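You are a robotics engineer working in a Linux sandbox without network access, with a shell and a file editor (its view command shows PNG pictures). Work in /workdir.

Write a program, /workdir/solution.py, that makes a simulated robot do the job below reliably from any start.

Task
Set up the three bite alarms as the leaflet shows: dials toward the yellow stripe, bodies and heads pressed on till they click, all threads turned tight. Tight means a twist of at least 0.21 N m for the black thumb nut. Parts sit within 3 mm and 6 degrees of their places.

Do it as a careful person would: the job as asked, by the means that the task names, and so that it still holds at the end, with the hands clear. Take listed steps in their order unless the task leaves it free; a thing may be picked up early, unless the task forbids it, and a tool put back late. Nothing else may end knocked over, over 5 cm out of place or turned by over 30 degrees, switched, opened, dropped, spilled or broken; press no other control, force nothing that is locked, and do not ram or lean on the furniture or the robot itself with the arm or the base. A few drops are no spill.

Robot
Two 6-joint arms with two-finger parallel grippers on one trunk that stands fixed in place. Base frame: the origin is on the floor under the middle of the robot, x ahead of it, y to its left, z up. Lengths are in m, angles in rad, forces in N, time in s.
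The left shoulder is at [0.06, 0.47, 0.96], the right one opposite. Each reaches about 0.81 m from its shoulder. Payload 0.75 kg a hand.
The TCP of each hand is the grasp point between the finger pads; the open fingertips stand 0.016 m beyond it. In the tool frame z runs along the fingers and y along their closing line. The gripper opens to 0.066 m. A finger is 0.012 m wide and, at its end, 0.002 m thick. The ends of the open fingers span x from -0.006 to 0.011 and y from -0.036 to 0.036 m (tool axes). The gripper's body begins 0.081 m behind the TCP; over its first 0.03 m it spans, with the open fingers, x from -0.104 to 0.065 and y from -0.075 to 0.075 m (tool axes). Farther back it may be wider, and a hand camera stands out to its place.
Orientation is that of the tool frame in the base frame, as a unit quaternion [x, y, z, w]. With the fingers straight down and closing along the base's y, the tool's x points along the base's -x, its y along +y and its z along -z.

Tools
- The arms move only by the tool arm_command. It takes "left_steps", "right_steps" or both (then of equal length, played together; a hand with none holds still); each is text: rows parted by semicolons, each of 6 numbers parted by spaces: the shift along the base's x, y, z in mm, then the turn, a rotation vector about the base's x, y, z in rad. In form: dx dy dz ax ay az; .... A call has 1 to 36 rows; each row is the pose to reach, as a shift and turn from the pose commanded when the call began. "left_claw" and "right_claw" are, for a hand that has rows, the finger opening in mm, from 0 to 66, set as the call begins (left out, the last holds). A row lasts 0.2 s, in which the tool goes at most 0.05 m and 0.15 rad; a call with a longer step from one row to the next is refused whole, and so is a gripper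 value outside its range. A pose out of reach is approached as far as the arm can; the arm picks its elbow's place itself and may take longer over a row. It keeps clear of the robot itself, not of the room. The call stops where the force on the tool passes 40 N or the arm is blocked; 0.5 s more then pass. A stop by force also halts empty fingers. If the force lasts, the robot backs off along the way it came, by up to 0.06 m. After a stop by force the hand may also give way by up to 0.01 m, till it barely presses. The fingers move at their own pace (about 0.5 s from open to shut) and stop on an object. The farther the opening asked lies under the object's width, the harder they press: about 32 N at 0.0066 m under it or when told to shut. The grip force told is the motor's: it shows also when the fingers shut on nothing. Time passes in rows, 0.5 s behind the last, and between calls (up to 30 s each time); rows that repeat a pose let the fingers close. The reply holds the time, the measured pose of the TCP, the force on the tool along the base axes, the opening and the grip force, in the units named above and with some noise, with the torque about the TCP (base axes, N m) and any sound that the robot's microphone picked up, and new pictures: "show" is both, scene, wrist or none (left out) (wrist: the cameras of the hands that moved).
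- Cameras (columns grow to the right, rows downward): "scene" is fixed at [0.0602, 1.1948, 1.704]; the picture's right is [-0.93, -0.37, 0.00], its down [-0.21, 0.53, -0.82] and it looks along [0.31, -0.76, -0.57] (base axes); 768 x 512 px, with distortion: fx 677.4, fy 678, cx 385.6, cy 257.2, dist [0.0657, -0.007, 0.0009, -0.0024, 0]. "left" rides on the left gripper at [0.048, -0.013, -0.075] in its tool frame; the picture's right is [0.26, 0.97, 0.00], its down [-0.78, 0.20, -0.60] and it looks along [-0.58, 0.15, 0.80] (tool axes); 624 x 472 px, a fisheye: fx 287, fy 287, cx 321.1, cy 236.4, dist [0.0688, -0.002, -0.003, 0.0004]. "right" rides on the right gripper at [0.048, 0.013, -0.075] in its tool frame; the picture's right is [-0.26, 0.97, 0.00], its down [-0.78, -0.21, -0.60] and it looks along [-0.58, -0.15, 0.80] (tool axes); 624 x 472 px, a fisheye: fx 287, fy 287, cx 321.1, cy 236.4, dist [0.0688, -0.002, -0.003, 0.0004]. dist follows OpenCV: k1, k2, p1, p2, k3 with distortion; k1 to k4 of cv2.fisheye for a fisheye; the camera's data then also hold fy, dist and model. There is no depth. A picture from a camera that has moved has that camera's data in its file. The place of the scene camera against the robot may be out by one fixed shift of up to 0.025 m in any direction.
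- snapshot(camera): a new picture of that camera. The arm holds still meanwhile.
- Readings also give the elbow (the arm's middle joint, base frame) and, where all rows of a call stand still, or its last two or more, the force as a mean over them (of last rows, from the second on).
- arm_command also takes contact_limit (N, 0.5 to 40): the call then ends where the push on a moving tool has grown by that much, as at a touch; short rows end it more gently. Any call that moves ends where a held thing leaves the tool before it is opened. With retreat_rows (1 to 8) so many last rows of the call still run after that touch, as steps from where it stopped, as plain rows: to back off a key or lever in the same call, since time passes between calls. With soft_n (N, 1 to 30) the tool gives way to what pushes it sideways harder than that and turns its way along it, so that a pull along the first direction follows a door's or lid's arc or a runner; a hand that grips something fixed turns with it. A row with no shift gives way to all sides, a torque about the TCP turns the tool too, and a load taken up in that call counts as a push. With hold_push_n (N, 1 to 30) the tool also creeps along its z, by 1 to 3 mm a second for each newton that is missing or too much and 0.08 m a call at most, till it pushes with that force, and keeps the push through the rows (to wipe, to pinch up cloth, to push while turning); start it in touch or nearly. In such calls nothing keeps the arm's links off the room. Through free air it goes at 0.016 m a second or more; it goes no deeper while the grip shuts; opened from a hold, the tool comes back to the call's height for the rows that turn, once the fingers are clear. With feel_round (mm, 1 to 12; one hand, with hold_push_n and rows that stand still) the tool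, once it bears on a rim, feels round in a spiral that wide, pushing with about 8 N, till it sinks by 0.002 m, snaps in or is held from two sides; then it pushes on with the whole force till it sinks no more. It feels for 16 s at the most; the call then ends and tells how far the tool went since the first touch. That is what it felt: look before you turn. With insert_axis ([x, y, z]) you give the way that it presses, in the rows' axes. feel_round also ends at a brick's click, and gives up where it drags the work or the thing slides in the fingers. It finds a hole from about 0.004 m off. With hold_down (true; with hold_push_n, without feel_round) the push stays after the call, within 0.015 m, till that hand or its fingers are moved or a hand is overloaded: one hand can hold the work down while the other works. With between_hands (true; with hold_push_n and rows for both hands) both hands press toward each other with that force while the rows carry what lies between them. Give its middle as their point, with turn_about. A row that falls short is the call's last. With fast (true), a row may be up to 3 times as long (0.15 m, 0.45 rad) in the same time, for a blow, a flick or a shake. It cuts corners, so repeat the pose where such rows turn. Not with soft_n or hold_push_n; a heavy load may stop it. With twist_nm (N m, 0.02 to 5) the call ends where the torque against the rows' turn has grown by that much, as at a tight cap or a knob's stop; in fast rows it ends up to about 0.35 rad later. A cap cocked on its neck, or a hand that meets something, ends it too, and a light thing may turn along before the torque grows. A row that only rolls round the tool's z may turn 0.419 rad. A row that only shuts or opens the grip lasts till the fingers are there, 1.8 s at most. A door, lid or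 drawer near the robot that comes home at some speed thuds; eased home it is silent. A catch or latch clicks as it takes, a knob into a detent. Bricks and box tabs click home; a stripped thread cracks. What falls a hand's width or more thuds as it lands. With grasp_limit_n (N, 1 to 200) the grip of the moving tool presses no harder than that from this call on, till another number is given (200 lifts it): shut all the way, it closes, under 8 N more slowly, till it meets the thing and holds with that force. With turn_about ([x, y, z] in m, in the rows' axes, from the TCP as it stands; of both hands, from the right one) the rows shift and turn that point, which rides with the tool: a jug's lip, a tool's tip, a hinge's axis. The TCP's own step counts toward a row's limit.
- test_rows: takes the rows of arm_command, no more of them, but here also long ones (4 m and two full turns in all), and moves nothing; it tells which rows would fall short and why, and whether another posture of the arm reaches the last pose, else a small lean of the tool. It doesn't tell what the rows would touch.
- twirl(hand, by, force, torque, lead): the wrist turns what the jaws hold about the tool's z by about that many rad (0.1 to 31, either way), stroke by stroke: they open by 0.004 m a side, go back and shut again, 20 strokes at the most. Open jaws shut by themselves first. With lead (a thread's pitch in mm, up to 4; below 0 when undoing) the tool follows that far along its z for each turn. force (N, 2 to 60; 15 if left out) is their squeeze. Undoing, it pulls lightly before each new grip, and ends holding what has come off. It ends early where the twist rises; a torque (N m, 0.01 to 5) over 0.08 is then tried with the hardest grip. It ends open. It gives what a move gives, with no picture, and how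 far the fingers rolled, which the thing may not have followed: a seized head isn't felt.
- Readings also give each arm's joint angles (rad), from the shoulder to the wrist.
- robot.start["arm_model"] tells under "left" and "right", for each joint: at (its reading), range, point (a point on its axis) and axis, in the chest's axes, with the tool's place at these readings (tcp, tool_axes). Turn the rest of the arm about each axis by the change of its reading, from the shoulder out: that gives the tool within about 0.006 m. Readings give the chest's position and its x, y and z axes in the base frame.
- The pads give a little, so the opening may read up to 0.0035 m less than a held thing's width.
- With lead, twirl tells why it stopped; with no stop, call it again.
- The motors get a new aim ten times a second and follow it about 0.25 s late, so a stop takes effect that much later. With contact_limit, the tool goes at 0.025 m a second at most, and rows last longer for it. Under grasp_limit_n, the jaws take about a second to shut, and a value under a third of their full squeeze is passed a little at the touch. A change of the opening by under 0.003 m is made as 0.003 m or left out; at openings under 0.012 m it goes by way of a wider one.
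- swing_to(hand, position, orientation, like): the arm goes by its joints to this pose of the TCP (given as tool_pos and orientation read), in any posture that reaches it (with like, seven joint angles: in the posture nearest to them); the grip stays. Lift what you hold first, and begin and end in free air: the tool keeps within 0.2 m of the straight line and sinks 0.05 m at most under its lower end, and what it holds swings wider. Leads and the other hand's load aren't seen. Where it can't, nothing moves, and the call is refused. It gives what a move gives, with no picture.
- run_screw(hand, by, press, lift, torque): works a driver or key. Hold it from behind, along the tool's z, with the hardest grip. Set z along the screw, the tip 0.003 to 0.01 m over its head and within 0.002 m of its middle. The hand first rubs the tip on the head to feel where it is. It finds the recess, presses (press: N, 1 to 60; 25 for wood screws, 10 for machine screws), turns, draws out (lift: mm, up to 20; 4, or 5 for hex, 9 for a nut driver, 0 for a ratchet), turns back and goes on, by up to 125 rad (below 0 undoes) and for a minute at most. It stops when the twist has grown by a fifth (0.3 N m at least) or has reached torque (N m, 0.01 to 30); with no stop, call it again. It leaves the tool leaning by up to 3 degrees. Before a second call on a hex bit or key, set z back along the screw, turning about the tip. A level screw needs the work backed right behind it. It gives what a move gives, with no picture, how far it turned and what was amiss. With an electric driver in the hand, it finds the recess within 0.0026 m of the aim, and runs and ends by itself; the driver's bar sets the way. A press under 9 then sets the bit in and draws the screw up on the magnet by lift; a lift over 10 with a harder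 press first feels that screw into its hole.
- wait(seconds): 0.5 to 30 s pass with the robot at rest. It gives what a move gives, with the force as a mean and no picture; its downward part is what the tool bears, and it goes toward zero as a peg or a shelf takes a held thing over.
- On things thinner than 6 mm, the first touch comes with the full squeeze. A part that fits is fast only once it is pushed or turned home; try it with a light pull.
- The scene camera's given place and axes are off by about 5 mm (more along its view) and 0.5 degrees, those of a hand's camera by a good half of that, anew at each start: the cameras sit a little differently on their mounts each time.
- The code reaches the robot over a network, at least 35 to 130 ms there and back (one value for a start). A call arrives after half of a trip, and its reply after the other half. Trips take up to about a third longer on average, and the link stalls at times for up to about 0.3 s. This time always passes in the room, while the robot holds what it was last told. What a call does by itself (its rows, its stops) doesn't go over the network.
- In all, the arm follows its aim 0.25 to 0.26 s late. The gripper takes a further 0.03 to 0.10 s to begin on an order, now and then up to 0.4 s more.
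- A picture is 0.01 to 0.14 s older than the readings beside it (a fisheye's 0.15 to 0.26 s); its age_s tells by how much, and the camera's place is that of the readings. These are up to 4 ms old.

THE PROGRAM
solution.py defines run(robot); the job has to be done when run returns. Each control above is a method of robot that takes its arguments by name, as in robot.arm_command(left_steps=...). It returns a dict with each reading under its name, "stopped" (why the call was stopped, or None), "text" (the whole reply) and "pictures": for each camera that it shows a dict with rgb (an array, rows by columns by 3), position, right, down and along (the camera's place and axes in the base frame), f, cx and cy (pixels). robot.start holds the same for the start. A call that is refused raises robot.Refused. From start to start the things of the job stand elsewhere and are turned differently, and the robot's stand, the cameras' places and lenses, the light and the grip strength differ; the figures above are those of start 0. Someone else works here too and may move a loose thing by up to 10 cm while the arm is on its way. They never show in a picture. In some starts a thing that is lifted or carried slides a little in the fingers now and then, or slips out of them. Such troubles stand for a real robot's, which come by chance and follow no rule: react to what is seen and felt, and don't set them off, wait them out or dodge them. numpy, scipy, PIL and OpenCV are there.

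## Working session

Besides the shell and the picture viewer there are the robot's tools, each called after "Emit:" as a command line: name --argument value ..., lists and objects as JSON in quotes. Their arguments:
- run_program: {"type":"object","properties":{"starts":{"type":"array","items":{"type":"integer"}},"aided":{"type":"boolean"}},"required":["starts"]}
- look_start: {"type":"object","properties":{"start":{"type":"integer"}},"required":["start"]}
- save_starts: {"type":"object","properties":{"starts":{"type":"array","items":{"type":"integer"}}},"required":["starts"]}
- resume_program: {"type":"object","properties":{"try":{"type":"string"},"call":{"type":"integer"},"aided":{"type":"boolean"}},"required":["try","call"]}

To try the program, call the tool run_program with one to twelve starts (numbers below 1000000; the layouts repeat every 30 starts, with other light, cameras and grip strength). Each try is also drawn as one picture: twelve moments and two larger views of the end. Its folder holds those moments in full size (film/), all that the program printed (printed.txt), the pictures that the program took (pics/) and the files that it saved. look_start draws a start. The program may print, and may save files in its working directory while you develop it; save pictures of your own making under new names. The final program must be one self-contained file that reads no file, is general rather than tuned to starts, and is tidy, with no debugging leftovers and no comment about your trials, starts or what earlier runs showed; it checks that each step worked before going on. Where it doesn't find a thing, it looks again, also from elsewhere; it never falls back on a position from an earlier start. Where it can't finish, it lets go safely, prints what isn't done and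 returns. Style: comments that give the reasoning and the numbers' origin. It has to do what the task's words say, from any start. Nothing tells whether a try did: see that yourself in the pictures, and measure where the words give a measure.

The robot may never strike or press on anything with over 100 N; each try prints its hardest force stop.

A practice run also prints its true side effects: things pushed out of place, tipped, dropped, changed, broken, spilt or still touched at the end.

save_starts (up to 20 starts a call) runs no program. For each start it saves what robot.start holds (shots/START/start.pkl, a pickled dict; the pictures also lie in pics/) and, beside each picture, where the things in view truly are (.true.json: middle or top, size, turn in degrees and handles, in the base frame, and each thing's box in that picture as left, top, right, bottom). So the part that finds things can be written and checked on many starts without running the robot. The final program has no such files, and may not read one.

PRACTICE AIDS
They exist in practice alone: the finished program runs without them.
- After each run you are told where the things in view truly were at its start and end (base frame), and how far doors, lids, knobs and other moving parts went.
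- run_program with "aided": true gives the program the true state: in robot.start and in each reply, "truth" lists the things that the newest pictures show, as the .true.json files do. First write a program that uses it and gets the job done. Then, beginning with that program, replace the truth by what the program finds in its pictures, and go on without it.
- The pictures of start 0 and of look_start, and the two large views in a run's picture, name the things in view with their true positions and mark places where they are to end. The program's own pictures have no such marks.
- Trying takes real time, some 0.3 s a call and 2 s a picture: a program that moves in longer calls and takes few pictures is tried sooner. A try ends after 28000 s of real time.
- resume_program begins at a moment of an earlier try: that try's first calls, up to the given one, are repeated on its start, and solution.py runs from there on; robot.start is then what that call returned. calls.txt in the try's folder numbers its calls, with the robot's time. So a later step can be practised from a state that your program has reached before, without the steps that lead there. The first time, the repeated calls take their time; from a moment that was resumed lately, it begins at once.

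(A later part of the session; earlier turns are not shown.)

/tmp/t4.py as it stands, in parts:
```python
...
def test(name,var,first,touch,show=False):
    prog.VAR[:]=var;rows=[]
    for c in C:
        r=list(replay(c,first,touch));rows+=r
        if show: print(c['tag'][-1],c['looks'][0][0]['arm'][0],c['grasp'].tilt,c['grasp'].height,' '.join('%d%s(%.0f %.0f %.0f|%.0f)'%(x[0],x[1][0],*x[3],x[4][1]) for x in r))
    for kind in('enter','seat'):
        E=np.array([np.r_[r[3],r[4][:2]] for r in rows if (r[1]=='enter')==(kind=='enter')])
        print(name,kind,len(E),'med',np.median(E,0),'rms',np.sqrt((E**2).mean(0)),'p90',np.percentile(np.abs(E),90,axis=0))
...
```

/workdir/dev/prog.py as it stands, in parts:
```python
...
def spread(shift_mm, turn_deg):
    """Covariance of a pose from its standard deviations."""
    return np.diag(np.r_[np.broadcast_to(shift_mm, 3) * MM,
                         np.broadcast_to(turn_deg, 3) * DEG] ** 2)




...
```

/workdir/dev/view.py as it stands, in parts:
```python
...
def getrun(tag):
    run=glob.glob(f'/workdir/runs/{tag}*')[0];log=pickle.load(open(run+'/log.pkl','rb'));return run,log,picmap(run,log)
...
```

```bash
cd /workdir; cat runs/020_start4/notes.txt | cut -c1-190
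```

```text
  2 == survey clock 4 real 4 wait 3
  3   doubt red head 0.00
  3   doubt battery 0.00
  4   MOVED green body [475.3 400.   -0. ] [13.3 -1.1 -0.   0.  -0.  -1.9] 0.72
  4   doubt blue head 0.00
 10   doubt post 0.00
 10   doubt battery 0.00
 12 == making way clock 39 real 44 wait 30
 12 take green head left -90 10 26 [524. 241.  -0.]
 14   doubt bar 0.32
 18   took gap 30.8 [ 0.1 -0.   0.4  0.3 -0.  -0.1] m0.72
 22   put [480. 150.   0.] [ 0.5 -0.1 -0.1 -0.1  0.  -0. ] seen 0.74
 22 == left post clock 67 real 99 wait 56
 22 take post right 0 15 85 [ 614. -278.    6.]
 27   took gap 15.2 [-1.1 -1.5 -0.9  1.   0.2  0. ] m0.83
 31   put [ 330. -100.    0.] [-0.3  1.  -0.  -0.   0.   0.2] seen 0.87
 31 take post left -90 30 85 [330. -99.  -0.]
 36   took gap 15.2 [-0.5 -1.4 -1.9  1.1 -0.2 -0.3] m0.89
 38   enter [-0.9 -0.3 24.   0.4  0.3 -0.3] F [ 2.6 -2.2  2.7] m0.86 base seen 0.57 TRUE [ 0. -0. 24.] err [-1. -1. -0.] t0
 39   SLID [-0.6  0.3  0.4 -0.6 -6.3  0. ] gap 15.2 seen 0.72
 39   seat [ 7.5  1.5  0.   0.8 -5.7  0. ] F [ 2.  -2.4 10.3] m0.72 base seen 0.58 TRUE [-1. -0.  0.] err [ 2.  1. -0.] t2
 39 PRINT left post: the post does not go home
 44   put [ 330. -100.    0.] [-4.3  4.7  0.   0.2  0.1 -0.4] seen 0.86
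 44 take post left -90 30 85 [326. -95.   0.]
 48   took gap 15.2 [-0.4  0.3 -1.3 -0.2 -0.2 -0.2] m0.88
 50   enter [-1.4  0.  22.3 -0.4 -0.3  0. ] F [ 0.9 -0.7  2.4] m0.79 base seen 0.54 TRUE [-2.  1. 22.] err [ 0. -1.  0.] t1
 51   seat [-1.6 -0.5 -0.4 -0.5 -0.3  0.3] F [-3.6  2.7  9.6] m0.78 base seen 0.59 TRUE [-1. -0.  0.] err [-1.  0. -0.] t2
 52   seat [-1.3 -0.5 -0.2 -0.1 -0.3  0. ] F [-6.4  4.8 14.5] m0.81 base seen 0.59 TRUE [-1. -0.  0.] err [-1. -0. -0.] t1
 54   left [-0.9 -0.5  0.6  0.  -0.6  0.3] seen 0.86
 54 == right post clock 165 real 231 wait 165
 54 take post right 90 55 85 [ 614. -214.    5.]
 59   took gap 15.2 [-1.1  1.  -1.8 -1.3  0.8  0. ] m0.91
 60   SLID [ 1.4  0.3 -0.7 -0.   6.8  1.5] gap 15.2 seen 0.89
 62   enter [ 0.7 -0.3 29.7 -0.1 -0.3  0.8] F [-3.4 -5.   7.2] m0.81 base None 0.80 TRUE [ 6.  0. 32.] err [-6. -0. -2.] t7
 63   enter [ 1.3 -1.1 29.7 -0.3 -1.3  0.1] F [-1.4 -2.7  7.2] m0.85 base None 0.80 TRUE [ 6. -1. 32.] err [-6.  0. -2.] t7
 64   enter [-1.7  0.1 29.7 -0.1 -0.2  0. ] F [-2.9 -4.6  6.4] m0.85 base None 0.80 TRUE [ 4.  1. 32.] err [-6. -1. -2.] t6
 65   enter [ 1.7 -0.8 29.  -0.7 -0.5  0.1] F [1.  3.8 7. ] m0.86 base None 0.80 TRUE [ 8.  0. 32.] err [-7.  0. -3.] t6
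 66   enter [ 0.   0.6 29.5 -0.2 -0.3 -0.3] F [-1.6 -2.5  7.4] m0.84 base None 0.80 TRUE [ 6.  1. 32.] err [-6. -0. -3.] t6
 67   enter [-1.8  0.3 29.1 -0.2 -0.1  0.4] F [-3.1 -2.8  7.2] m0.83 base None 0.80 TRUE [ 4.  1. 32.] err [-6. -0. -3.] t6
 68   enter [-2.5 -0.5 29.  -0.5 -0.2  0.1] F [-0.1  1.   6.9] m0.83 base None 0.80 TRUE [ 3.  1. 32.] err [-6. -1. -3.] t6
 69   enter [ 3.6 -0.5 29.8 -0.2 -0.3  0.1] F [-6.1 -8.   7.2] m0.84 base None 0.80 TRUE [ 9.  0. 32.] err [-6. -0. -2.] t6
 70   enter [-1.9  0.4 29.8 -0.4 -0.4  0.2] F [3.9 5.2 6.5] m0.85 base None 0.80 TRUE [ 4.  1. 32.] err [-6. -0. -2.] t6
 71   enter [ 2.7 -0.  30.  -0.1 -0.3  0.2] F [-4.8 -7.5  7.2] m0.86 base None 0.80 TRUE [ 8.  1. 32.] err [-6. -1. -2.] t6
 72   enter [-2.7  1.2 28.7 -0.5 -0.4  0.3] F [0.6 2.1 6.2] m0.84 base None 0.80 TRUE [ 2.  3. 32.] err [-5. -1. -3.] t6
 73   enter [ 2.1 -1.5 30.1 -0.1 -0.3 -0.3] F [-5.7 -8.2  7. ] m0.86 base None 0.80 TRUE [ 7. -1. 32.] err [-5. -0. -2.] t6
 74   enter [-1.2  2.4 29.4 -1.  -0.3  0.7] F [-3.4 -3.3  7.8] m0.86 base None 0.80 TRUE [ 4.  4. 32.] err [-6. -0. -3.] t6
 75   enter [ 0.5 -2.8 29.8 -0.4 -0.1 -0. ] F [-7.2 -9.9  7.3] m0.86 base None 0.80 TRUE [ 6. -2. 32.] err [-6. -0. -2.] t5
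 75 PRINT right post: the post does not go in
 80   put [330. 100.   0.] [-2.6  6.7  0.  -0.1  0.  -3.1] seen 0.88
 80 take post right 90 55 85 [327. 107.   0.]
 84   took gap 15.2 [ 0.1  0.  -0.6 -1.6  0.1 -1.2] m0.91
 86   SLID [ 0.3 -0.   1.  -0.6  7.4  2.5] gap 15.2 seen 0.88
 86   enter [-12.1   2.4  21.1   1.9   7.7  -1.3] F [-1.8 -2.5  2.4] m0.88 base seen 0.65 TRUE [ 0. -1. 21.] err [-4.  1. -1.] t0
 87   enter [ 2.7 -1.8 30.6 -1.4 -2.2 -0.5] F [2.  3.4 6.5] m0.88 base None 0.65 TRUE [ 4.  0. 32.] err [-4. -0. -1.] t4
 88   enter [ 2.3 -1.4 31.3 -0.3 -0.7  0. ] F [2.9 5.7 8.4] m0.92 base None 0.65 TRUE [ 5. -1. 32.] err [-3.  0. -1.] t2
 89   enter [ 1.9 -0.  31.2  0.1 -0.6 -0.2] F [-5.5 -5.8  7.7] m0.92 base None 0.65 TRUE [ 5.  0. 32.] err [-4. -0. -1.] t2
 90   enter [ 1.5  0.2 30.9 -0.2 -0.5 -0.2] F [0.9 0.3 6.6] m0.89 base None 0.65 TRUE [ 4.  1. 32.] err [-3. -1. -1.] t2
 91   enter [ 0.  -0.3 31.1 -0.2 -0.7 -0.3] F [-2.2 -3.   8.6] m0.91 base None 0.65 TRUE [ 3.  0. 32.] err [-4. -0. -1.] t2
 92   enter [-5.   0.6 23.2 -0.  -0.1 -0.6] F [3.7 4.7 2.8] m0.91 base seen 0.69 TRUE [-1.  0. 24.] err [-4.  1. -1.] t1
 93   seat [-2.2  0.1 -0.9 -0.2  0.3  0.1] F [-9.7 -9.4 11.3] m0.88 base seen 0.82 TRUE [0. 0. 0.] err [-2.  0. -1.] t1
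 94   seat [-1.6  0.2 -0.4 -0.4  0.4  0.5] F [-5.2 -3.4 17. ] m0.88 base seen 0.82 TRUE [0. 0. 0.] err [-1.  1. -0.] t1
 96   left [-1.4 -0.  -0.8  0.3  0.5  0.3] seen 0.92
 96 == bar clock 349 real 453 wait 365
 96 take bar left 0 50 21 [422.  72.   1.]
101   doubt blue body 0.37
101   took gap 10.6 [ 1.8 -0.   0.7 -0.1 -0.4 -0.4] m0.69
103   enter [-2.5  2.3  9.4  1.   1.5  0.4] F [ 0.4  0.1 -1.1] m0.67 base seen 0.64 TRUE [-1.  3.  8.] err [-1. -1.  1.] t2
104   seat [-1.   0.5  1.1 -0.1 -0.2 -0. ] F [ 2.5 -4.9 10.7] m0.68 base seen 0.66 TRUE [1. 1. 0.] err [-2. -0.  1.] t1
105   seat [-1.2  0.6  1.2 -0.2 -0.1 -0.1] F [-8.7  8.3 15.4] m0.68 base seen 0.65 TRUE [1. 1. 0.] err [-2. -0.  1.] t1
107   left [-1.7  0.6  1.4 -0.1 -0.4  0. ] seen 0.63
107 == left nut clock 384 real 497 wait 404
107 take nut left -60 40 12.5 [ 388. -137.   -0.]
111   took gap 28.5 [-0.9  0.1  2.3  0.3 -1.2 -0.9] m0.85
113   enter [-0.7  0.1  7.8  0.1 -0.3  0.5] F [ 1.1 -1.9  4.5] m0.84 base seen 0.89 TRUE [-2.  0.  8.] err [1. 0. 0.] t1
115   sweep 35 30 -95
119   stroke Mz 0.20 gap 28.5 
123   stroke Mz 0.18 gap 28.3 
127   stroke Mz 0.16 gap 28.3 
129   nut [0.1 0.1 7.2] seen 0.85 0.877 -53.0
131   stroke Mz 0.10 gap 28.5 
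135   stroke Mz -0.14 gap 28.8 
139   stroke Mz 0.27 gap 29.0 
141   nut [0.  0.  5.6] seen 0.83 0.875 -66.0
143   stroke Mz 0.11 gap 28.8 
147   stroke Mz 0.04 gap 28.3 
151   stroke Mz 0.22 gap 28.3 
155   stroke Mz -0.12 gap 28.8 
157   nut [ 0.1 -0.1  4.2] seen 0.85 0.874 -119.0
159   stroke Mz 0.09 gap 29.0 
163   stroke Mz 0.17 gap 28.8 
167   stroke Mz 0.17 gap 28.3 
169   nut [0.2 0.  2.2] seen 0.84 0.873 -135.0
171   stroke Mz 0.25 gap 28.1 
173   nut [0.1 0.1 2.7] seen 0.86 0.872 99.0
175   stroke Mz 0.22 gap 28.3 
179   stroke Mz 0.16 gap 28.5 
181   nut [ 0.1 -0.1  1.9] seen 0.82 0.871 -149.0
183   stroke Mz 0.03 gap 29.0 
185   nut [ 0.1 -0.1  1.3] seen 0.85 0.871 86.0
187   stroke Mz 0.29 gap 28.8 
189   nut [ 0.  -0.1  0.9] seen 0.86 0.87 -38.0
191   stroke Mz 0.27 gap 28.3 
193   nut [ 0.  -0.1  0.9] seen 0.89 0.87 -53.0
195   stroke Mz 0.30 gap 28.3 
197   nut [ 0.  -0.1  0.9] seen 0.85 0.87 -59.0
198 == right nut clock 740 real 870 wait 764
198 take nut right -60 45 12.5 [ 439. -197.   -0.]
204   took gap 28.3 [ 0.2 -0.1 -0.1  0.   0.8  0.2] m0.80
206   enter [ 0.1  0.9  9.5 -0.2 -0.   0.4] F [-4.1 -2.4  4.6] m0.83 base seen 0.88 TRUE [0. 0. 8.] err [0. 1. 2.] t1
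208   sweep 45 80 0
212   stroke Mz 0.19 gap 28.5 
216   stroke Mz 0.14 gap 29.0 
220   stroke Mz -0.08 gap 28.3 
224   stroke Mz 0.15 gap 28.3 
228   stroke Mz 0.16 gap 29.0 
230   nut [0.1 0.8 8.1] seen 0.78 0.877 -1.0
232   stroke Mz 0.15 gap 28.3 
236   stroke Mz 0.05 gap 28.3 
240   stroke Mz 0.04 gap 29.0 
244   stroke Mz 0.16 gap 28.3 
246   nut [-0.   1.1  6.9] seen 0.80 0.875 40.0
248   stroke Mz 0.17 gap 28.5 
252   stroke Mz 0.01 gap 29.0 
256   stroke Mz 0.03 gap 28.3 
260   stroke Mz 0.15 gap 28.3 
264   stroke Mz 0.14 gap 29.0 
266   nut [-0.   1.1  5.7] seen 0.82 0.874 -2.0
268   stroke Mz 0.09 gap 28.3 
272   stroke Mz 0.14 gap 28.3 
276   stroke Mz 0.12 gap 28.8 
280   stroke Mz 0.00 gap 28.3 
282   nut [-0.1  1.4  4.3] seen 0.81 0.873 40.0
284   stroke Mz 0.06 gap 28.3 
288   stroke Mz -0.07 gap 29.0 
292   stroke Mz -0.12 gap 28.3 
296   stroke Mz 0.07 gap 28.5 
300   stroke Mz -0.02 gap 28.8 
302   nut [0.  1.6 2.9] seen 0.83 0.872 1.0
304   stroke Mz 0.17 gap 28.3 
308   stroke Mz 0.09 gap 28.5 
312   stroke Mz 0.16 gap 28.8 
316   stroke Mz -0.02 gap 28.3 
318   nut [0.  1.7 2.2] seen 0.84 0.87 42.0
320   stroke Mz 0.42 gap 26.7 
322   nut [-0.   1.7  2. ] seen 0.84 0.87 19.0
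324   stroke Mz 0.41 gap 27.6 
326   nut [-0.   1.8  2. ] seen 0.81 0.87 18.0
328   stroke Mz 0.25 gap 27.6 
330   nut [-0.1  1.8  1.9] seen 0.80 0.87 18.0
332   stroke Mz 0.21 gap 26.9 
334   nut [-0.2  1.8  1.8] seen 0.83 0.87 16.0
336   stroke Mz 0.26 gap 26.9 
338   nut [-0.2  1.8  1.9] seen 0.78 0.87 16.0
339 == red body clock 1196 real 1396 wait 1283
339 take red body left 0 15 52 [334. 297.  -0.]
346   took gap 43.0 [-1.9 -0.2 -0.7  0.3 -0.1 -0.4] m0.84
348   enter [-0.4  0.9  5.   0.2  0.5  0. ] F [-0.4  0.2  1.7] m0.70 base seen 0.64 TRUE [0. 0. 5.] err [-0.  1. -0.] t1
349 HEARD heard: snap
350   snap [-1.5  0.5 -0.7 -0.3  1.  -0.2] F [-8.1  3.5 -4.6] m0.62 base seen 0.67 TRUE [0. 0. 0.] err [-1.  1. -1.] t1
352   left [-1.1  0.3 -1.4  0.1  1.5 -0.2] seen 0.66
352 == green body clock 1230 real 1440 wait 1322
352 take green body left 0 10 52 [495. 401.  -0.]
356   took gap 43.0 [ 0.8  0.1 -1.1  0.   0.   0.1] m0.78
360   put [430.  50.   0.] [-1.   0.  -0.  -0.   0.1  0.1] seen 0.69
360 take green body left 0 55 40 [429.  50.  -0.]
364   took gap 43.0 [ 0.3  0.4 -1.2 -0.3 -0.6  0.3] m0.80
366   enter [0.5 0.4 6.3 0.2 0.7 0.1] F [ 1.6 -1.6  2.7] m0.81 base seen 0.62 TRUE [1. 0. 7.] err [-0.  0. -1.] t2
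369 HEARD heard: snap
370   snap [ 1.   0.2 -0.3  0.1 -1.4  0.2] F [-6.9  9.7 -4.3] m0.75 base seen 0.62 TRUE [0. 0. 0.] err [ 0.  0. -0.] t1
372   left [ 1.4  0.  -0.5  0.  -0.5  0.6] seen 0.76
372 == blue body clock 1282 real 1507 wait 1382
372 take blue body left 0 10 52 [431. 307.   0.]
376   took gap 43.0 [-0.2  0.2 -0.1 -0.2  0.4 -0.4] m0.83
380   put [430.  50.   0.] [-1.5  0.  -0.   0.  -0.  -0.4] seen 0.72
380 take blue body right 0 40 40 [429.  50.  -0.]
385   took gap 43.0 [-1.5 -0.1 -2.4  0.1 -0.2  0. ] m0.86
387   enter [ 0.3 -0.8  4.3 -0.1  0.7 -0.1] F [ 1.  -0.2  2.6] m0.83 base seen 0.71 TRUE [0. 0. 4.] err [ 1. -1.  0.] t1
389 HEARD heard: snap
390   snap [ 0.8 -0.6 -1.   0.2 -0.8 -0.6] F [-0.7 -0.6 -1.1] m0.69 base seen 0.74 TRUE [0. 0. 0.] err [ 0. -1. -1.] t1
392   left [ 1.1 -0.6 -1.2  0.  -0.4 -0.5] seen 0.75
392 == red battery clock 1339 real 1576 wait 1443
392 take battery right 90 10 38 [ 556. -409.    0.]
396   took gap 16.3 [-0.6 -0.4 -3.2  0.9 -0.6  0.4] m0.75
400   put [380. -50.   0.] [-0.9  2.   0.  -0.1  0.   1. ] seen 0.56
400 take battery left 0 25 38 [379. -48.   0.]
405   took gap 25.3 [ 0.3 -0.1 -2.4  0.1 -0.3 -0.1] m0.88
407   enter [-2.3 -0.3 14.8  0.3  1.6  0.2] F [-3.3  0.3  0.5] m0.70 base seen 0.68 TRUE [ 0.  0. 12.] err [-2. -0.  2.] t2
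408   seat [-2.1 -0.2  1.9 -0.   1.2 -0.6] F [ 5.8 -4.2 16.1] m0.87 base seen 0.70 TRUE [ 0.  1. -1.] err [-2. -1.  2.] t1
409   seat [-2.1 -0.2  1.7 -0.1  1.1 -0.3] F [ 2.6 -2.8 19.4] m0.87 base seen 0.71 TRUE [ 0.  0. -1.] err [-2. -0.  2.] t1
410   seat [-1.8  0.1  1.2 -0.2  1.3 -0. ] F [ 6.5 -4.4 26.6] m0.85 base seen 0.70 TRUE [1. 1. 0.] err [-2. -1.  1.] t1
412   left [-3.1 -0.4  3.1  0.4  1.   0.1] seen 0.84
412 == green battery clock 1405 real 1660 wait 1514
412 take battery right 90 15 38 [ 514. -320.    0.]
417   took gap 16.3 [-0.3 -0.3 -3.2  0.8 -0.1 -0.1] m0.80
421   put [430.  -0.   0.] [ 1.3  2.9  0.1  0.  -0.  -0.5] seen 0.62
421 take battery left 0 55 38 [431.   3.   0.]
426   took gap 25.3 [-1.8 -0.3 -3.   0.1  0.5 -0.5] m0.90
428   enter [-1.6 -0.  14.6  0.7  0.5  0.1] F [0.1 0.1 1.7] m0.84 base seen 0.83 TRUE [ 0.  0. 12.] err [-1. -0.  2.] t1
429   seat [-0.9  0.   1.4  0.2 -0.1 -0.2] F [ 3.9 -6.1 13.6] m0.81 base seen 0.81 TRUE [ 0.  0. -1.] err [-1. -0.  2.] t0
430   seat [-1.  -0.1  1.4 -0.1 -0.3 -0.4] F [-4.5  4.6 15.1] m0.84 base seen 0.81 TRUE [ 0.  0. -1.] err [-1. -0.  2.] t0
432   left [-0.8  0.   1.5  0.2 -1.5 -0.3] seen 0.81
432 == blue battery clock 1466 real 1734 wait 1580
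432 take battery right 0 60 38 [ 661. -247.    0.]
437   took gap 25.5 [-1.3 -0.4 -2.1  0.5  0.4 -0.6] m0.87
439   enter [-2.   0.5 15.5 -0.   1.1  0.3] F [-0.4 -1.1  1.9] m0.81 base seen 0.82 TRUE [ 1.  0. 13.] err [-3.  1.  2.] t1
440   seat [-1.6 -0.1  1.4 -0.2 -0.   0.7] F [1.4 1.1 9.5] m0.86 base seen 0.88 TRUE [ 0. -1. -1.] err [-2.  1.  2.] t0
441   seat [-1.2 -0.8  0.9 -0.6  0.3 -0.4] F [-6.7 -7.7 15.7] m0.82 base seen 0.88 TRUE [ 0.  0. -1.] err [-1. -1.  2.] t1
443   left [-1.1 -0.6  1.  -0.6 -0.9 -0.8] seen 0.82
443 == red head clock 1499 real 1780 wait 1624
443 take red head left 0 25 26 [579. 496.  -0.]
448   took gap 43.0 [-0.7  0.1 -0.8 -0.1 -1.7 -0. ] m0.71
450   enter [-0.1  1.7  4.2 -0.4  0.7  0.4] F [0.4 0.1 9.2] m0.57 base seen 0.62 TRUE [1. 3. 3.] err [-1. -1.  1.] t3
451   enter [ 0.8 -0.5  3.4  0.2 -0.2  0.4] F [ 1.6 -0.8 10.1] m0.60 base seen 0.58 TRUE [3. 0. 2.] err [-2. -1.  1.] t2
452   enter [-2.4 -0.1  4.6  0.1 -0.   0.1] F [-8.2  4.6  5.5] m0.58 base seen 0.64 TRUE [0. 0. 3.] err [-2. -0.  1.] t2
453   SLID [ 3.7 -1.   4.5  1.7 -2.   5.9] gap 43.0 seen 0.52
453   enter [ 1.5 -0.4 -2.6  0.6 -2.2 -6.1] F [ 4.  -2.5 12.9] m0.52 base seen 0.65 TRUE [4. 1. 2.] err [-4. -2. -5.] t3
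454   SLID [-3.8  1.2 -4.5 -1.3  2.7 -5.5] gap 43.0 seen 0.64
454   enter [ 0.7  0.8  4.3 -1.1  3.   5.9] F [-2.6  1.4  5. ] m0.64 base seen 0.65 TRUE [4. 2. 3.] err [-2. -0.  1.] t5
455   SLID [ 4.3  0.2  9.6 -0.8 -0.1 -0.6] gap 43.0 seen 0.56
455   enter [-0.5 -0.4 -9.1  0.5 -0.3  0.9] F [-0.4  0.5  5.4] m0.56 base seen 0.62 TRUE [1. 0. 0.] err [-2. -1. -9.] t2
460 HEARD heard: snap
461   SLID [ -3.7   0.1 -10.    1.1  -2.8   0.2] gap 43.0 seen 0.59
461   snap [-1.8  0.6 -0.6 -0.2 -1.3 -0.2] F [ 0.2 -0.5  1.9] m0.59 base seen 0.63 TRUE [ 0.  1. -1.] err [-2. -0.  0.] t1
463   left [-0.6 -0.5  0.2  0.4 -0.9  0. ] seen 0.65
463 == green head clock 1564 real 1896 wait 1735
463 take green head left 0 55 26 [482. 147.  -0.]
467   took gap 43.0 [-2.4 -0.  -2.7  0.1  1.2 -0.3] m0.85
469   SLID [ 8.7 -0.2  5.8  0.5 -0.2  0.5] gap 43.0 seen 0.65
469   enter [ 0.4 -0.4 -9.3  0.9 -0.8 -0.9] F [ 5.5 -7.2 10.6] m0.65 base seen 0.90 TRUE [ 0. -1.  0.] err [ -0.   0. -10.] t2
473 HEARD heard: snap
474   snap [-0.5 -0.3 -8.6  0.2  0.   0.1] F [-4.4  5.5 -2.3] m0.67 base seen 0.89 TRUE [-1.  0. -1.] err [ 1. -0. -8.] t1
476   left [-0.8 -0.6 -8.5 -0.   0.9 -0.7] seen 0.67
476 == blue head clock 1596 real 1949 wait 1784
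476 take blue head left 0 15 26 [585. 342.  -0.]
480   took gap 43.0 [-1.1  0.2 -2.2 -0.1 -0.9  0.1] m0.81
484   put [430.  -0.   0.] [ 0.1  0.1 -0.1  0.   0.1 -0.3] seen 0.81
484 take blue head right 0 50 26 [430.   0.  -0.]
490   took gap 43.0 [-0.3  0.1 -0.  -0.2  0.1  0.2] m0.61
492   SLID [ 8.2  0.   6.9  0.3 -0.6  0.2] gap 43.0 seen 0.68
492   enter [ 0.  -0.1 -9.7 -0.1 -0.6 -0.4] F [-4.6 -5.3  5.3] m0.68 base seen 0.90 TRUE [0. 0. 0.] err [ -0.   0. -10.] t1
496 HEARD heard: snap
497   snap [-0.6 -0.4 -9.5 -0.2 -0.8 -2.1] F [-1.8 -1.6 -2. ] m0.67 base seen 0.88 TRUE [-1.  0. -1.] err [-0. -0. -9.] t1
499   left [-0.3 -0.2 -9.2 -0.3 -0.4 -2.4] seen 0.71
500 == end clock 1668 real 2048 wait 1874
```

```bash
cd /workdir; cat dev/replay.py /tmp/t4.py /tmp/t3.py dev/view.py
```

```text
"""Replay the in-hand tracking of logged carries against the truth: replay.py KIND RUNS..."""
import sys,re;sys.path.insert(0,'/workdir/dev')
from view import *
import prog
np.set_printoptions(suppress=True,linewidth=200,precision=1)
R=shapes()
RISE={'post':.064,'bar':.014,'nut':.0085,'battery':.024,'body':.033,'head':.030}
def carries(tag):
    run,log,PM=getrun(tag);calls={c['n']:c for c in log['calls']};notes={}
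    for line in open(run+'/notes.txt'):
        m=re.match(r'\s*(\d+)\s+(enter|seat|snap) (\[.*?\]).*TRUE \[(.*?)\] err \[(.*?)\] t(\d+)',line)
        if m: notes[int(m[1])]=(m[2],np.array(m[3][1:-1].split(),float),np.array(m[4].split(),float),np.array(m[5].split(),float),int(m[6]))
    prev=None;cur=None
    for l in log['looks']:
        if l['load'] is None:
            if cur: yield cur
            cur=None
        else:
            if cur is None:
                arm=R.arms[l['arm']=='right'];arm.errors,arm.anchor=prev['errors'],prev['q'];arm.read(calls[prev['n']+1]['r'])
                g=arm.tool.inv@prev['things'][l['load']][1];t=R.things[l['load']]
                grasp=min(t.grasps,key=lambda x:np.linalg.norm((g@x.pose-Pose())*(1,1,1,.1,.1,.1)))
                slip=(g@grasp.pose)-Pose();cur=dict(tag=tag,thing=t,grip=(Pose()+slip*(1,0,1,0,1,0))@grasp.pose.inv,looks=[],PM=PM,grasp=grasp)
            cur['looks'].append((l,notes.get(l['n'])))
        prev=l
    if cur: yield cur
class A: pass
def sight(c,l,a):
    a.balance,a.eye,a.gap,a.mount,a.tool,a.load=l['balance'],l['eye'],l['gap'],l['mount'],l['tool'],c['thing']
    for t,(_,p,held,_,_) in zip(R.things,l['things']): t.pose,t.held=p,held
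    R.block.pose=l['block'];return Sight(R,a,picdata(c['PM'][l['n']]))
def replay(c,first,touch,stop=True):
    a=A();a.grip,a.grip_cov=c['grip'],first();k=RISE[c['thing'].name.split()[-1]]*EZ;seated=False
    for l,n in c['looks']:
        if seated and stop and not(n and n[0]!='enter'): return
        if n: a.grip_cov=a.grip_cov+touch();seated|=n[0]!='enter'
        sight(c,l,a).check_load()
        if n:
            old,new=l['tool']@l['grip'],l['tool']@a.grip
            err=n[3]+(new@k-old@k)*1000;lean=n[1][3:]+np.degrees((new-old)[3:])
            ahead=unit(l['tool'].R[:,2]*(1,1,0));F=np.array([ahead,np.cross(EZ,ahead),EZ])
            yield l['n'],n[0],n[2],F@err,F@lean,n[4],c['thing'].match
import sys;sys.path.insert(0,'/workdir/dev')
from replay import *
import functools,replay as RP
RP.picdata=functools.lru_cache(300)(RP.picdata)
C=[c for s in '013456789' for c in carries('020_start'+s) if sys.argv[1] in c['thing'].name and any(n for l,n in c['looks'])]
for c in C:
    k=[i for i,(l,n) in enumerate(c['looks']) if n];c['looks']=c['looks'][:k[min(len(k)-1,3)]+1]
def test(name,var,first,touch,show=False):
    prog.VAR[:]=var;rows=[]
    for c in C:
        r=list(replay(c,first,touch));rows+=r
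        if show: print(c['tag'][-1],c['looks'][0][0]['arm'][0],c['grasp'].tilt,c['grasp'].height,' '.join('%d%s(%.0f %.0f %.0f|%.0f)'%(x[0],x[1][0],*x[3],x[4][1]) for x in r))
    for kind in('enter','seat'):
        E=np.array([np.r_[r[3],r[4][:2]] for r in rows if (r[1]=='enter')==(kind=='enter')])
        print(name,kind,len(E),'med',np.median(E,0),'rms',np.sqrt((E**2).mean(0)),'p90',np.percentile(np.abs(E),90,axis=0))
if __name__=='__main__':
    for v in(0,1,2): test('var%d'%v,[v,0],lambda:spread(2,3),lambda:spread(.5,1))
    test('frozen',[0,0],lambda:spread(.001,.001),lambda:spread(.001,.001))
import sys;sys.path.insert(0,'/workdir/dev')
from replay import *
for s in sys.argv[2:]:
  for c in carries('020_start'+s):
    if sys.argv[1] not in c['thing'].name: continue
    rows=[(l['n'],n) for l,n in c['looks'] if n]
    if rows: print(s,c['looks'][0][0]['arm'][0],c['grasp'].heading,c['grasp'].tilt,c['grasp'].height,' '.join('%d%s(%d %d %d|%d %d %d)'%(k,n[0][0],*n[2],*n[3]) for k,n in rows[:5]),'+%d'%(len(rows)-5) if len(rows)>5 else '')
"""view.py RUN n[:crop] ... : overlays of logged looks; crop = f (full), l (load), or thing index"""
import sys,pickle,json,glob;sys.path.insert(0,'/workdir/dev')
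from prog import *
exec(open('/workdir/dev/viz.py').read())
from PIL import Image
def picdata(f):
    d=json.load(open(f[:-4]+'.json'));d['rgb']=np.array(Image.open(f).convert('RGB'));return d
def shapes():
    class R: start=start(0)
    m=Room.mount_camera;Room.mount_camera=lambda *a:None;r=Room(R);Room.mount_camera=m;return r
def picmap(run,log):
    ns=[c['n'] for c in log['calls'] if c.get('pics',c['k'].get('show','none')!='none')]
    fs=sorted(glob.glob(run+'/pics/*t.png'),key=lambda f:int(f.split('/')[-1].split('_')[0]))
    return dict(zip(ns[::-1],fs[::-1]))
def getrun(tag):
    run=glob.glob(f'/workdir/runs/{tag}*')[0];log=pickle.load(open(run+'/log.pkl','rb'));return run,log,picmap(run,log)
if __name__=='__main__':
    run,log,PM=getrun(sys.argv[1]);L={l['n']:l for l in log['looks']};R=shapes();ims=[]
    for a in sys.argv[2:]:
        n,_,crop=a.partition(':');l=L[min(L,key=lambda k:abs(k-int(n)))];pic=Picture(picdata(PM[l['n']]),l['balance'])
        items=[Item(t.shape,p) for t,(_,p,held,_,_) in zip(R.things,l['things']) if p and not held]
        if l['load'] is not None: items.insert(0,Item(R.things[l['load']].shape,l['mount'].inv@l['grip'],None,True))
        items.append(Item(fingers(round(l['gap']/MM)),l['mount'].inv,None,True,False))
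        if l['block']: items.append(Item(R.block.shape,l['block'],measured=False))
        if crop[:1]=='r': items=[];crop=crop[1:]
        k=dict(s=1,crop=(0,0,624,472)) if not crop else dict(s=2,crop=(156,100,468,336)) if crop=='c' else dict(s=2,crop=(156,20,468,256)) if crop=='b' else dict(s=4,crop=tuple(int(v)+d for v,d in zip(crop.split(',')*2,(-78,-59,78,59))))
        ims.append(label(draw(pic,items,l['eye'],**k),'%d %s'%(l['n'],' '.join('%s%s%.0f'%(t[0][0]+t[0].split()[-1][:3],t[3][0],t[4]*100) for t in l['things'] if t[3] and t[1]))))
    sheet(ims,min(len(ims),2 if len(ims)==4 else 3))
```

```bash
cd /workdir; export OMP_NUM_THREADS=1; cat > /tmp/t5.py <<'E'
import sys;sys.path.insert(0,'/tmp')
from t4 import *
test('var2',[2,0],lambda:spread(2,3),lambda:spread(.5,1),True)
E
time python /tmp/t5.py post
```

```text
0 l 30 85 41e(1 -1 -0|1) 42s(-0 1 -0|-0)
0 l 30 85 53e(0 0 -1|1) 54s(1 0 -0|-0)
0 l 30 85 66e(1 0 -0|1) 67e(0 0 -1|-0) 68s(0 0 -1|-0)
0 l 30 85 97e(0 -1 -0|0) 98s(0 1 -2|0)
1 l 30 60 45e(-0 0 -0|-1) 46e(0 0 0|-1) 47s(-0 0 0|-2) 48s(0 0 0|-1)
1 r 55 60 59e(1 0 -0|-1) 60s(-0 -0 -1|-1) 61s(-1 -0 -1|0)
1 r 55 60 72e(1 0 -1|-1) 73e(0 0 0|-1) 74e(0 0 0|-1) 75e(-1 0 0|-0)
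1 r 55 60 88e(1 0 0|-1) 89e(1 0 0|-1) 90s(-0 0 -1|-1) 91s(-0 -0 -0|0)
1 r 55 60 102e(1 0 0|-1) 103e(0 0 0|-0) 104e(1 -1 0|-1) 105e(0 0 -1|-0)
1 r 55 60 122e(1 0 0|-1) 123e(1 -1 0|-0) 124e(1 -1 -1|-0) 125e(0 0 1|-0)
1 r 55 60 139e(0 -1 0|-0) 140e(1 -1 -0|-0) 141e(1 0 0|-5) 142s(2 -0 -0|-4)
3 l 30 85 57e(0 0 -0|0) 58e(-1 0 -0|-0) 59s(-1 0 -0|0)
3 l 30 85 70e(1 0 1|0) 71e(0 0 -0|-0) 72s(-1 0 -0|-1) 73s(-1 -1 -0|-1)
3 l 30 85 98e(-5 -1 29|-10) 99e(-4 -1 30|-10) 100e(-7 -2 30|-17) 101s(-14 -3 24|-14)
4 l 30 85 38e(-0 -1 -0|0) 39s(0 1 -0|0)
4 l 30 85 50e(0 -1 -0|-0) 51s(-1 0 -0|-1) 52s(-1 0 -0|-1)
4 r 55 85 62e(-1 -1 -1|-8) 63e(-1 -1 -1|-8) 64e(-0 -2 -1|-7) 65e(-1 -1 -2|-7)
4 r 55 85 86e(-2 0 -0|0) 87e(1 -1 0|-6) 88e(2 -1 -0|-4) 89e(1 -1 -0|-4)
5 l 30 85 33e(0 -5 -0|0) 34e(2 -4 1|0) 35e(2 -4 -1|-0) 36e(2 -3 -1|-0)
5 l 35 60 59e(1 -5 -0|-6) 60e(1 -5 -0|-6) 61e(1 -4 -0|-14) 62e(-0 -3 -1|-5)
5 l 30 85 98e(2 -4 -1|0) 99e(2 -4 -1|-0) 100e(3 -4 -2|-1) 101e(3 -3 -1|-1)
6 l 30 85 45e(-0 0 -1|0) 46e(3 1 -0|-3) 47s(4 0 -0|-3)
6 l 30 85 58e(-1 -1 -0|-0) 59s(-1 -1 -0|-1)
6 l 30 85 71e(2 0 -0|-6) 72e(2 -0 -0|-6) 73e(2 -0 -0|-7) 74e(1 1 -0|-7)
6 l 35 85 97e(-1 0 1|1) 98s(-0 -1 -1|0)
6 l 30 85 120e(0 0 -0|-1) 121s(0 0 -0|-0)
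6 l 30 85 133e(1 1 -0|-0) 134e(1 0 -0|-0) 135s(0 0 -0|-0)
7 l 30 85 39e(-0 0 -0|-0) 40s(0 0 -0|-1)
7 l 30 85 52e(0 1 2|-0) 53s(0 1 1|0) 54s(-1 1 1|1)
7 r 55 85 63e(1 0 -0|-0) 64e(1 1 0|-6) 65e(2 -0 0|-12) 66e(2 -0 0|-11)
8 l 30 85 48e(-1 0 1|-0) 49s(-0 0 -0|-0) 50s(-0 0 -0|-0)
8 r 55 60 59e(-1 -1 -0|-1) 60s(0 -0 -1|-2)
8 r 55 85 74e(0 0 -8|-0) 75e(1 0 -8|-6) 76e(3 1 -8|-5) 77e(2 -0 -8|-6)
9 l 30 85 49e(0 1 1|1) 50s(0 -0 -0|0) 51s(1 0 0|-0)
9 l 30 85 64e(1 -0 2|-0) 65s(-0 0 0|0) 66s(-2 0 1|2)
9 r 55 85 77e(-1 -0 1|-5) 78e(-2 2 1|-12) 79e(-1 1 1|-11) 80e(-1 0 2|-11)
var2 enter 83 med [ 0.6  0.  -0.2  0.2 -0.7] rms [1.6 1.7 6.  1.2 5.1] p90 [2.2 3.6 2.  2.2 9.6]
var2 seat 33 med [-0.2  0.1 -0.1 -0.1 -0.3] rms [2.6 0.6 4.3 0.9 2.8] p90 [1.8 0.7 0.9 0.8 2. ]
real	0m13.802s
user	0m11.787s
sys	0m1.805s
```

View /workdir/start0/pics/000_scene.png

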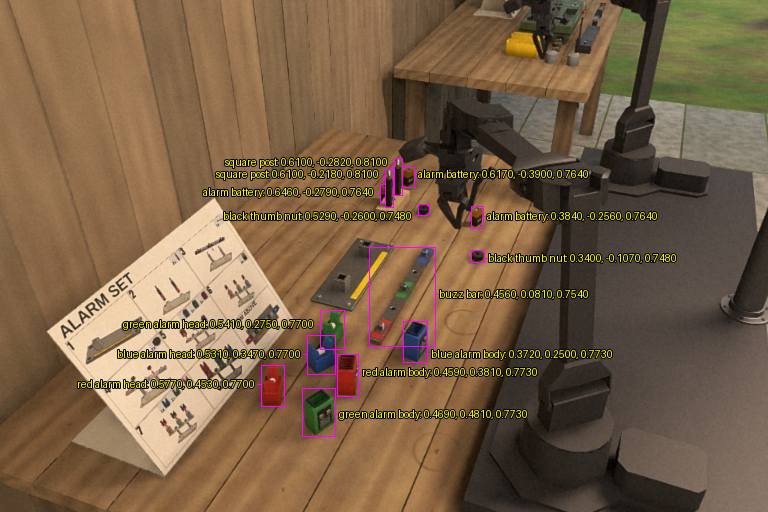

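```bash
cd /workdir; head -42 runs/020_start5/notes.txt | cut -c1-170; python dev/view.py 020_start5 31 32 33 33:b
```

```text
  2 == survey clock 5 real 4 wait 3
  3   doubt red head 0.00
  3   doubt battery 0.00
  4   doubt green head 0.00
  9   MOVED bar [458.6  67.5   0.2] [-1.6 14.1 -0.2 -0.1 -0.   0. ] 0.70
  9   MOVED nut [ 499.6 -188.4   -0. ] [-1.2 14.8 -0.   0.   0.  -1.1] 0.77
  9   MOVED nut [ 372.8 -192.2   -0. ] [-0.8 12.8 -0.  -0.  -0.  -1.9] 0.81
 10   doubt battery 0.00
 11 == making way clock 42 real 64 wait 33
 11 take blue head left -90 10 26 [525. 303.   0.]
 13   doubt green body 0.03
 13   doubt blue body 0.04
 13   doubt green head 0.20
 13   doubt blue head 0.33
 13 PRINT making way: the blue head is not where it was
 14   MOVED bar [455.7  79.8   0. ] [  0.9 -15.9  -0.1   0.1   0.2   0.1] 0.83
 14 take blue head left -90 10 26 [522. 303.   0.]
 15   doubt bar 0.29
 15   doubt green body 0.01
 15   doubt blue body 0.10
 15   MOVED green head [638.6 296.5  -0. ] [-1.8 17.   0.  -0.  -0.3  0.8] 0.84
 15   MOVED blue head [522.5 303.1   0. ] [-1.9 16.8  0.  -0.  -0.2 -0.3] 0.69
 15 PRINT making way: the blue head is not where it was
 15 == left post clock 69 real 114 wait 53
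 15 take post right 0 15 85 [ 609. -276.    6.]
 20   took gap 15.1 [ 1.5 -0.5 -0.8  0.   0.5 -0.4] m0.83
 24   put [430. -50.   0.] [-2.  -1.1 -0.1 -0.  -0.2 -0.1] seen 0.79
 24 take post left -90 30 85 [428. -51.  -0.]
 26   doubt bar 0.36
 30   took gap 15.1 [ 0.2 -1.1 -0.1  0.7  0.4 -0.9] m0.92
 33   enter [ 0.4  2.2 32.4  0.7 -0.1 -0.4] F [-4.2  3.8  6.3] m0.86 base seen 0.42 TRUE [ 0.  6. 32.] err [ 0. -5.  0.] t0
 34   enter [ 1.2 -0.  33.1  0.3  0.  -0.4] F [-6.   5.4  6.4] m0.86 base seen 0.43 TRUE [ 0.  4. 32.] err [ 1. -4.  1.] t0
 35   enter [-0.1 -0.2 31.2  0.4 -0.3 -0.1] F [ 7.3 -6.  10.8] m0.86 base seen 0.54 TRUE [-2.  3. 32.] err [ 1. -4. -1.] t0
 36   enter [ 1.9 -0.4 30.9  0.1 -0.4 -0.1] F [-0.2 -0.2  8.2] m0.88 base seen 0.51 TRUE [ 0.  3. 32.] err [ 1. -3. -1.] t1
 37   enter [-1.1  0.4 30.7 -0.1 -0.4 -0.3] F [-3.6  3.1  8.3] m0.88 base seen 0.52 TRUE [-3.  4. 32.] err [ 2. -4. -1.] t1
 38   enter [-0.7 -0.7 30.6 -0.  -0.3 -0.1] F [ 3.8 -2.9  8.7] m0.87 base seen 0.56 TRUE [-2.  3. 32.] err [ 1. -4. -1.] t1
 39   enter [-3.   0.7 30.4  0.1 -0.3 -0.3] F [ 3.1 -2.4  8.7] m0.87 base seen 0.53 TRUE [-4.  4. 32.] err [ 1. -3. -2.] t1
 40   SLID [-0.7 -0.   0.6  0.8  6.4 -1. ] gap 15.1 seen 0.78
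 40   enter [-6.2 -1.  31.  -1.   6.3  0.2] F [-7.6  7.   5. ] m0.78 base seen 0.51 TRUE [ 1.  4. 32.] err [-0. -4. -2.] t0
 41   enter [ 1.9 -1.  30.6  0.3 -1.1 -0.5] F [-1.5  2.5  6.3] m0.82 base seen 0.52 TRUE [ 1.  4. 32.] err [-0. -5. -1.] t7
 42   enter [ 4.6  1.3 31.4  0.3 -2.6  0.7] F [ 5.2 -6.1 11.4] m0.82 base seen 0.54 TRUE [ 4.  7. 32.] err [-2. -6. -1.] t6
 43   enter [ 0.1  2.  31.5  0.1 -1.2  0.2] F [-0.4  0.5  7.5] m0.83 base seen 0.50 TRUE [ 2.  7. 32.] err [-3. -5. -1.] t4
```

View /tmp/a.png

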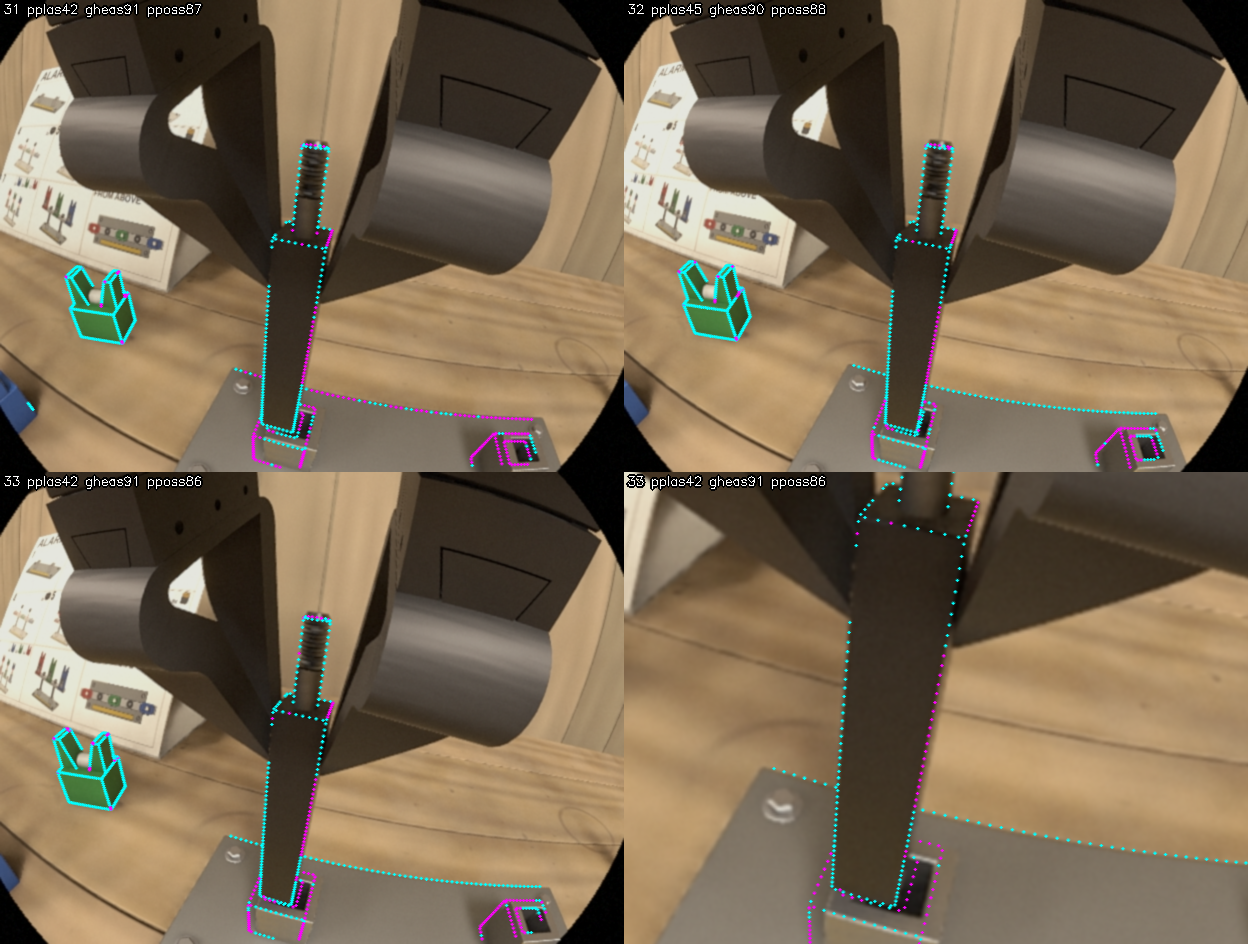

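```bash
cd /workdir; cat > /tmp/t6.py <<'E'
import sys;sys.path.insert(0,'/workdir/dev')
from view import *
np.set_printoptions(suppress=True,linewidth=200,precision=1)
run,log,PM=getrun(sys.argv[1])
for l in log['looks'][:int(sys.argv[2])]:
    print(l['n'],l['arm'][0],'sh',l['errors'][9:12]*1000,'off',l['errors'][:6]*1000,' '.join('%s%s%.0f'%(t[0][0]+t[0].split()[-1][:3],t[3][0],t[4]*100) for t in l['things'] if t[3] and t[1]),[ (l['things'][i][1].p*1000).round()[:2] for i in(0,1) if l['things'][i][1]])
E
python /tmp/t6.py 020_start5 22; python dev/view.py 020_start5 3 4 8 9 10 13
```

```text
3 l sh [2.5 0.9 2.5] off [ 16.    1.7   0.5 -54.5   4.2  20.9] pplas67 bbars74 rbods74 gbods76 bbods68 nnuts92 [array([596.,  62.]), array([459.,  68.])]
4 l sh [2.9 1.  3. ] off [ 13.6   4.2  -0.7 -52.6   4.5   6.6] bbars75 bbods63 bheas87 nnuts90 [array([595.,  64.]), array([459.,  68.])]
5 l sh [3.4 0.8 3.1] off [ 12.5   2.   -2.3 -53.9  10.6   4.1] pplas79 bbars83 rbods78 gbods78 bbods85 rheas82 gheas86 bheas87 [array([593.,  65.]), array([458.,  70.])]
6 l sh [3.3 1.4 5.2] off [ 11.8   9.5  -6.9 -56.6   6.6   1. ] gbods62 bbods73 rheas85 bheas81 [array([594.,  64.]), array([459.,  68.])]
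7 l sh [2.9 1.8 4.8] off [ 12.9  10.8 -11.3 -55.7   6.2   6.3] pplas56 gbods54 rheas77 gheas83 bheas81 [array([594.,  62.]), array([459.,  67.])]
9 r sh [1.9 4.7 5.1] off [  4.7  11.3  -1.5 -10.2  10.2  41.3] pplas81 bbars70 pposs78 bbats58 nnuts77 nnuts81 [array([591.,  58.]), array([457.,  82.])]
10 r sh [1.8 5.7 4.8] off [  0.1  14.8 -10.7  -8.5  18.2  29.7] bbars67 pposs45 pposs80 bbats50 nnuts84 nnuts90 [array([591.,  58.]), array([457.,  81.])]
11 r sh [1.5 6.9 4.6] off [ -1.1  12.9  -6.  -11.7  18.5  29.3] pplas88 bbars73 pposs79 pposs84 bbats64 bbats44 bbats48 nnuts88 [array([592.,  58.]), array([458.,  81.])]
13 l sh [3.  0.4 6.5] off [ 22.6  13.  -10.1 -59.1   2.5   8.9] pplas71 bbars40 gbodm3 bbodm4 gheam20 bheam33 [array([590.,  57.]), array([456.,  80.])]
14 l sh [3.1 0.4 6. ] off [ 23.7  14.  -15.8 -59.7   8.1  10.6] pplas80 bbars83 rbods75 gbods73 bbods81 rheas83 gheas82 bheas86 [array([590.,  56.]), array([457.,  64.])]
15 l sh [3.4 0.9 5.7] off [ 25.7  14.2 -17.3 -62.2   9.7  13.4] pplas76 bbarm29 gbodm1 bbodm10 gheas84 bheas69 [array([590.,  56.]), array([456.,  64.])]
17 r sh [0.6 5.5 5.1] off [ -1.   12.7  -3.3 -12.3  14.9  25.9] pposs88 pposs82 bbats53 [array([590.,  56.]), array([457.,  64.])]
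18 r sh [0.9 5.9 2.3] off [ -0.5   7.3  -5.8 -10.9  21.4  25.1] pposs92 pposs87 bbats56 [array([590.,  56.]), array([457.,  63.])]
20 r sh [1.  6.  0.9] off [ -1.3   5.5  -7.3 -10.8  25.3  23.8] pposs84 pposs83 bbats55 [array([590.,  56.]), array([457.,  63.])]
21 r sh [0.8 4.7 0.6] off [  0.5   5.6  -7.7 -12.8  24.6  23.1] pplas52 bbars39 pposs76 bbats70 nnuts86 [array([590.,  56.]), array([457.,  65.])]
22 r sh [0.7 4.3 0.8] off [  1.2   6.9  -8.7 -13.4  24.3  23.5] pplas59 bbars39 pposs74 bbats70 nnuts86 [array([590.,  56.]), array([457.,  65.])]
24 r sh [1.1 2.9 1.6] off [  3.    7.6  -9.1 -12.5  25.8  22.2] pplas69 bbars40 bbods39 pposs79 bbats60 nnuts87 [array([590.,  56.]), array([457.,  66.])]
26 l sh [4.  3.5 7.2] off [ 23.5  15.8  -8.5 -65.4   1.5  14.4] pplas87 bbarm36 pposs91 pposs87 bbats58 nnuts90 [array([589.,  56.]), array([456.,  66.])]
27 l sh [3.9 3.4 7.5] off [ 24.3  16.6  -7.4 -66.4   0.6  15.4] pplas81 bbarm32 pposs92 pposs92 bbats64 nnuts88 [array([589.,  56.]), array([456.,  66.])]
28 l sh [3.8 3.4 7.7] off [ 24.5  16.9  -7.2 -66.7  -0.3  15.8] pplas82 bbarm33 pposs93 pposs92 bbats65 nnuts89 [array([589.,  56.]), array([456.,  66.])]
30 l sh [3.9 3.5 6.4] off [ 24.8  15.4  -8.7 -66.7   2.9  15.7] pplas86 bbarm34 pposs92 nnuts92 [array([589.,  56.]), array([456.,  66.])]
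31 l sh [3.5 3.5 4.2] off [ 25.9  14.7 -16.5 -66.8  13.3  17.6] pplas42 gheas91 pposs87 [array([589.,  56.]), array([457.,  66.])]
```

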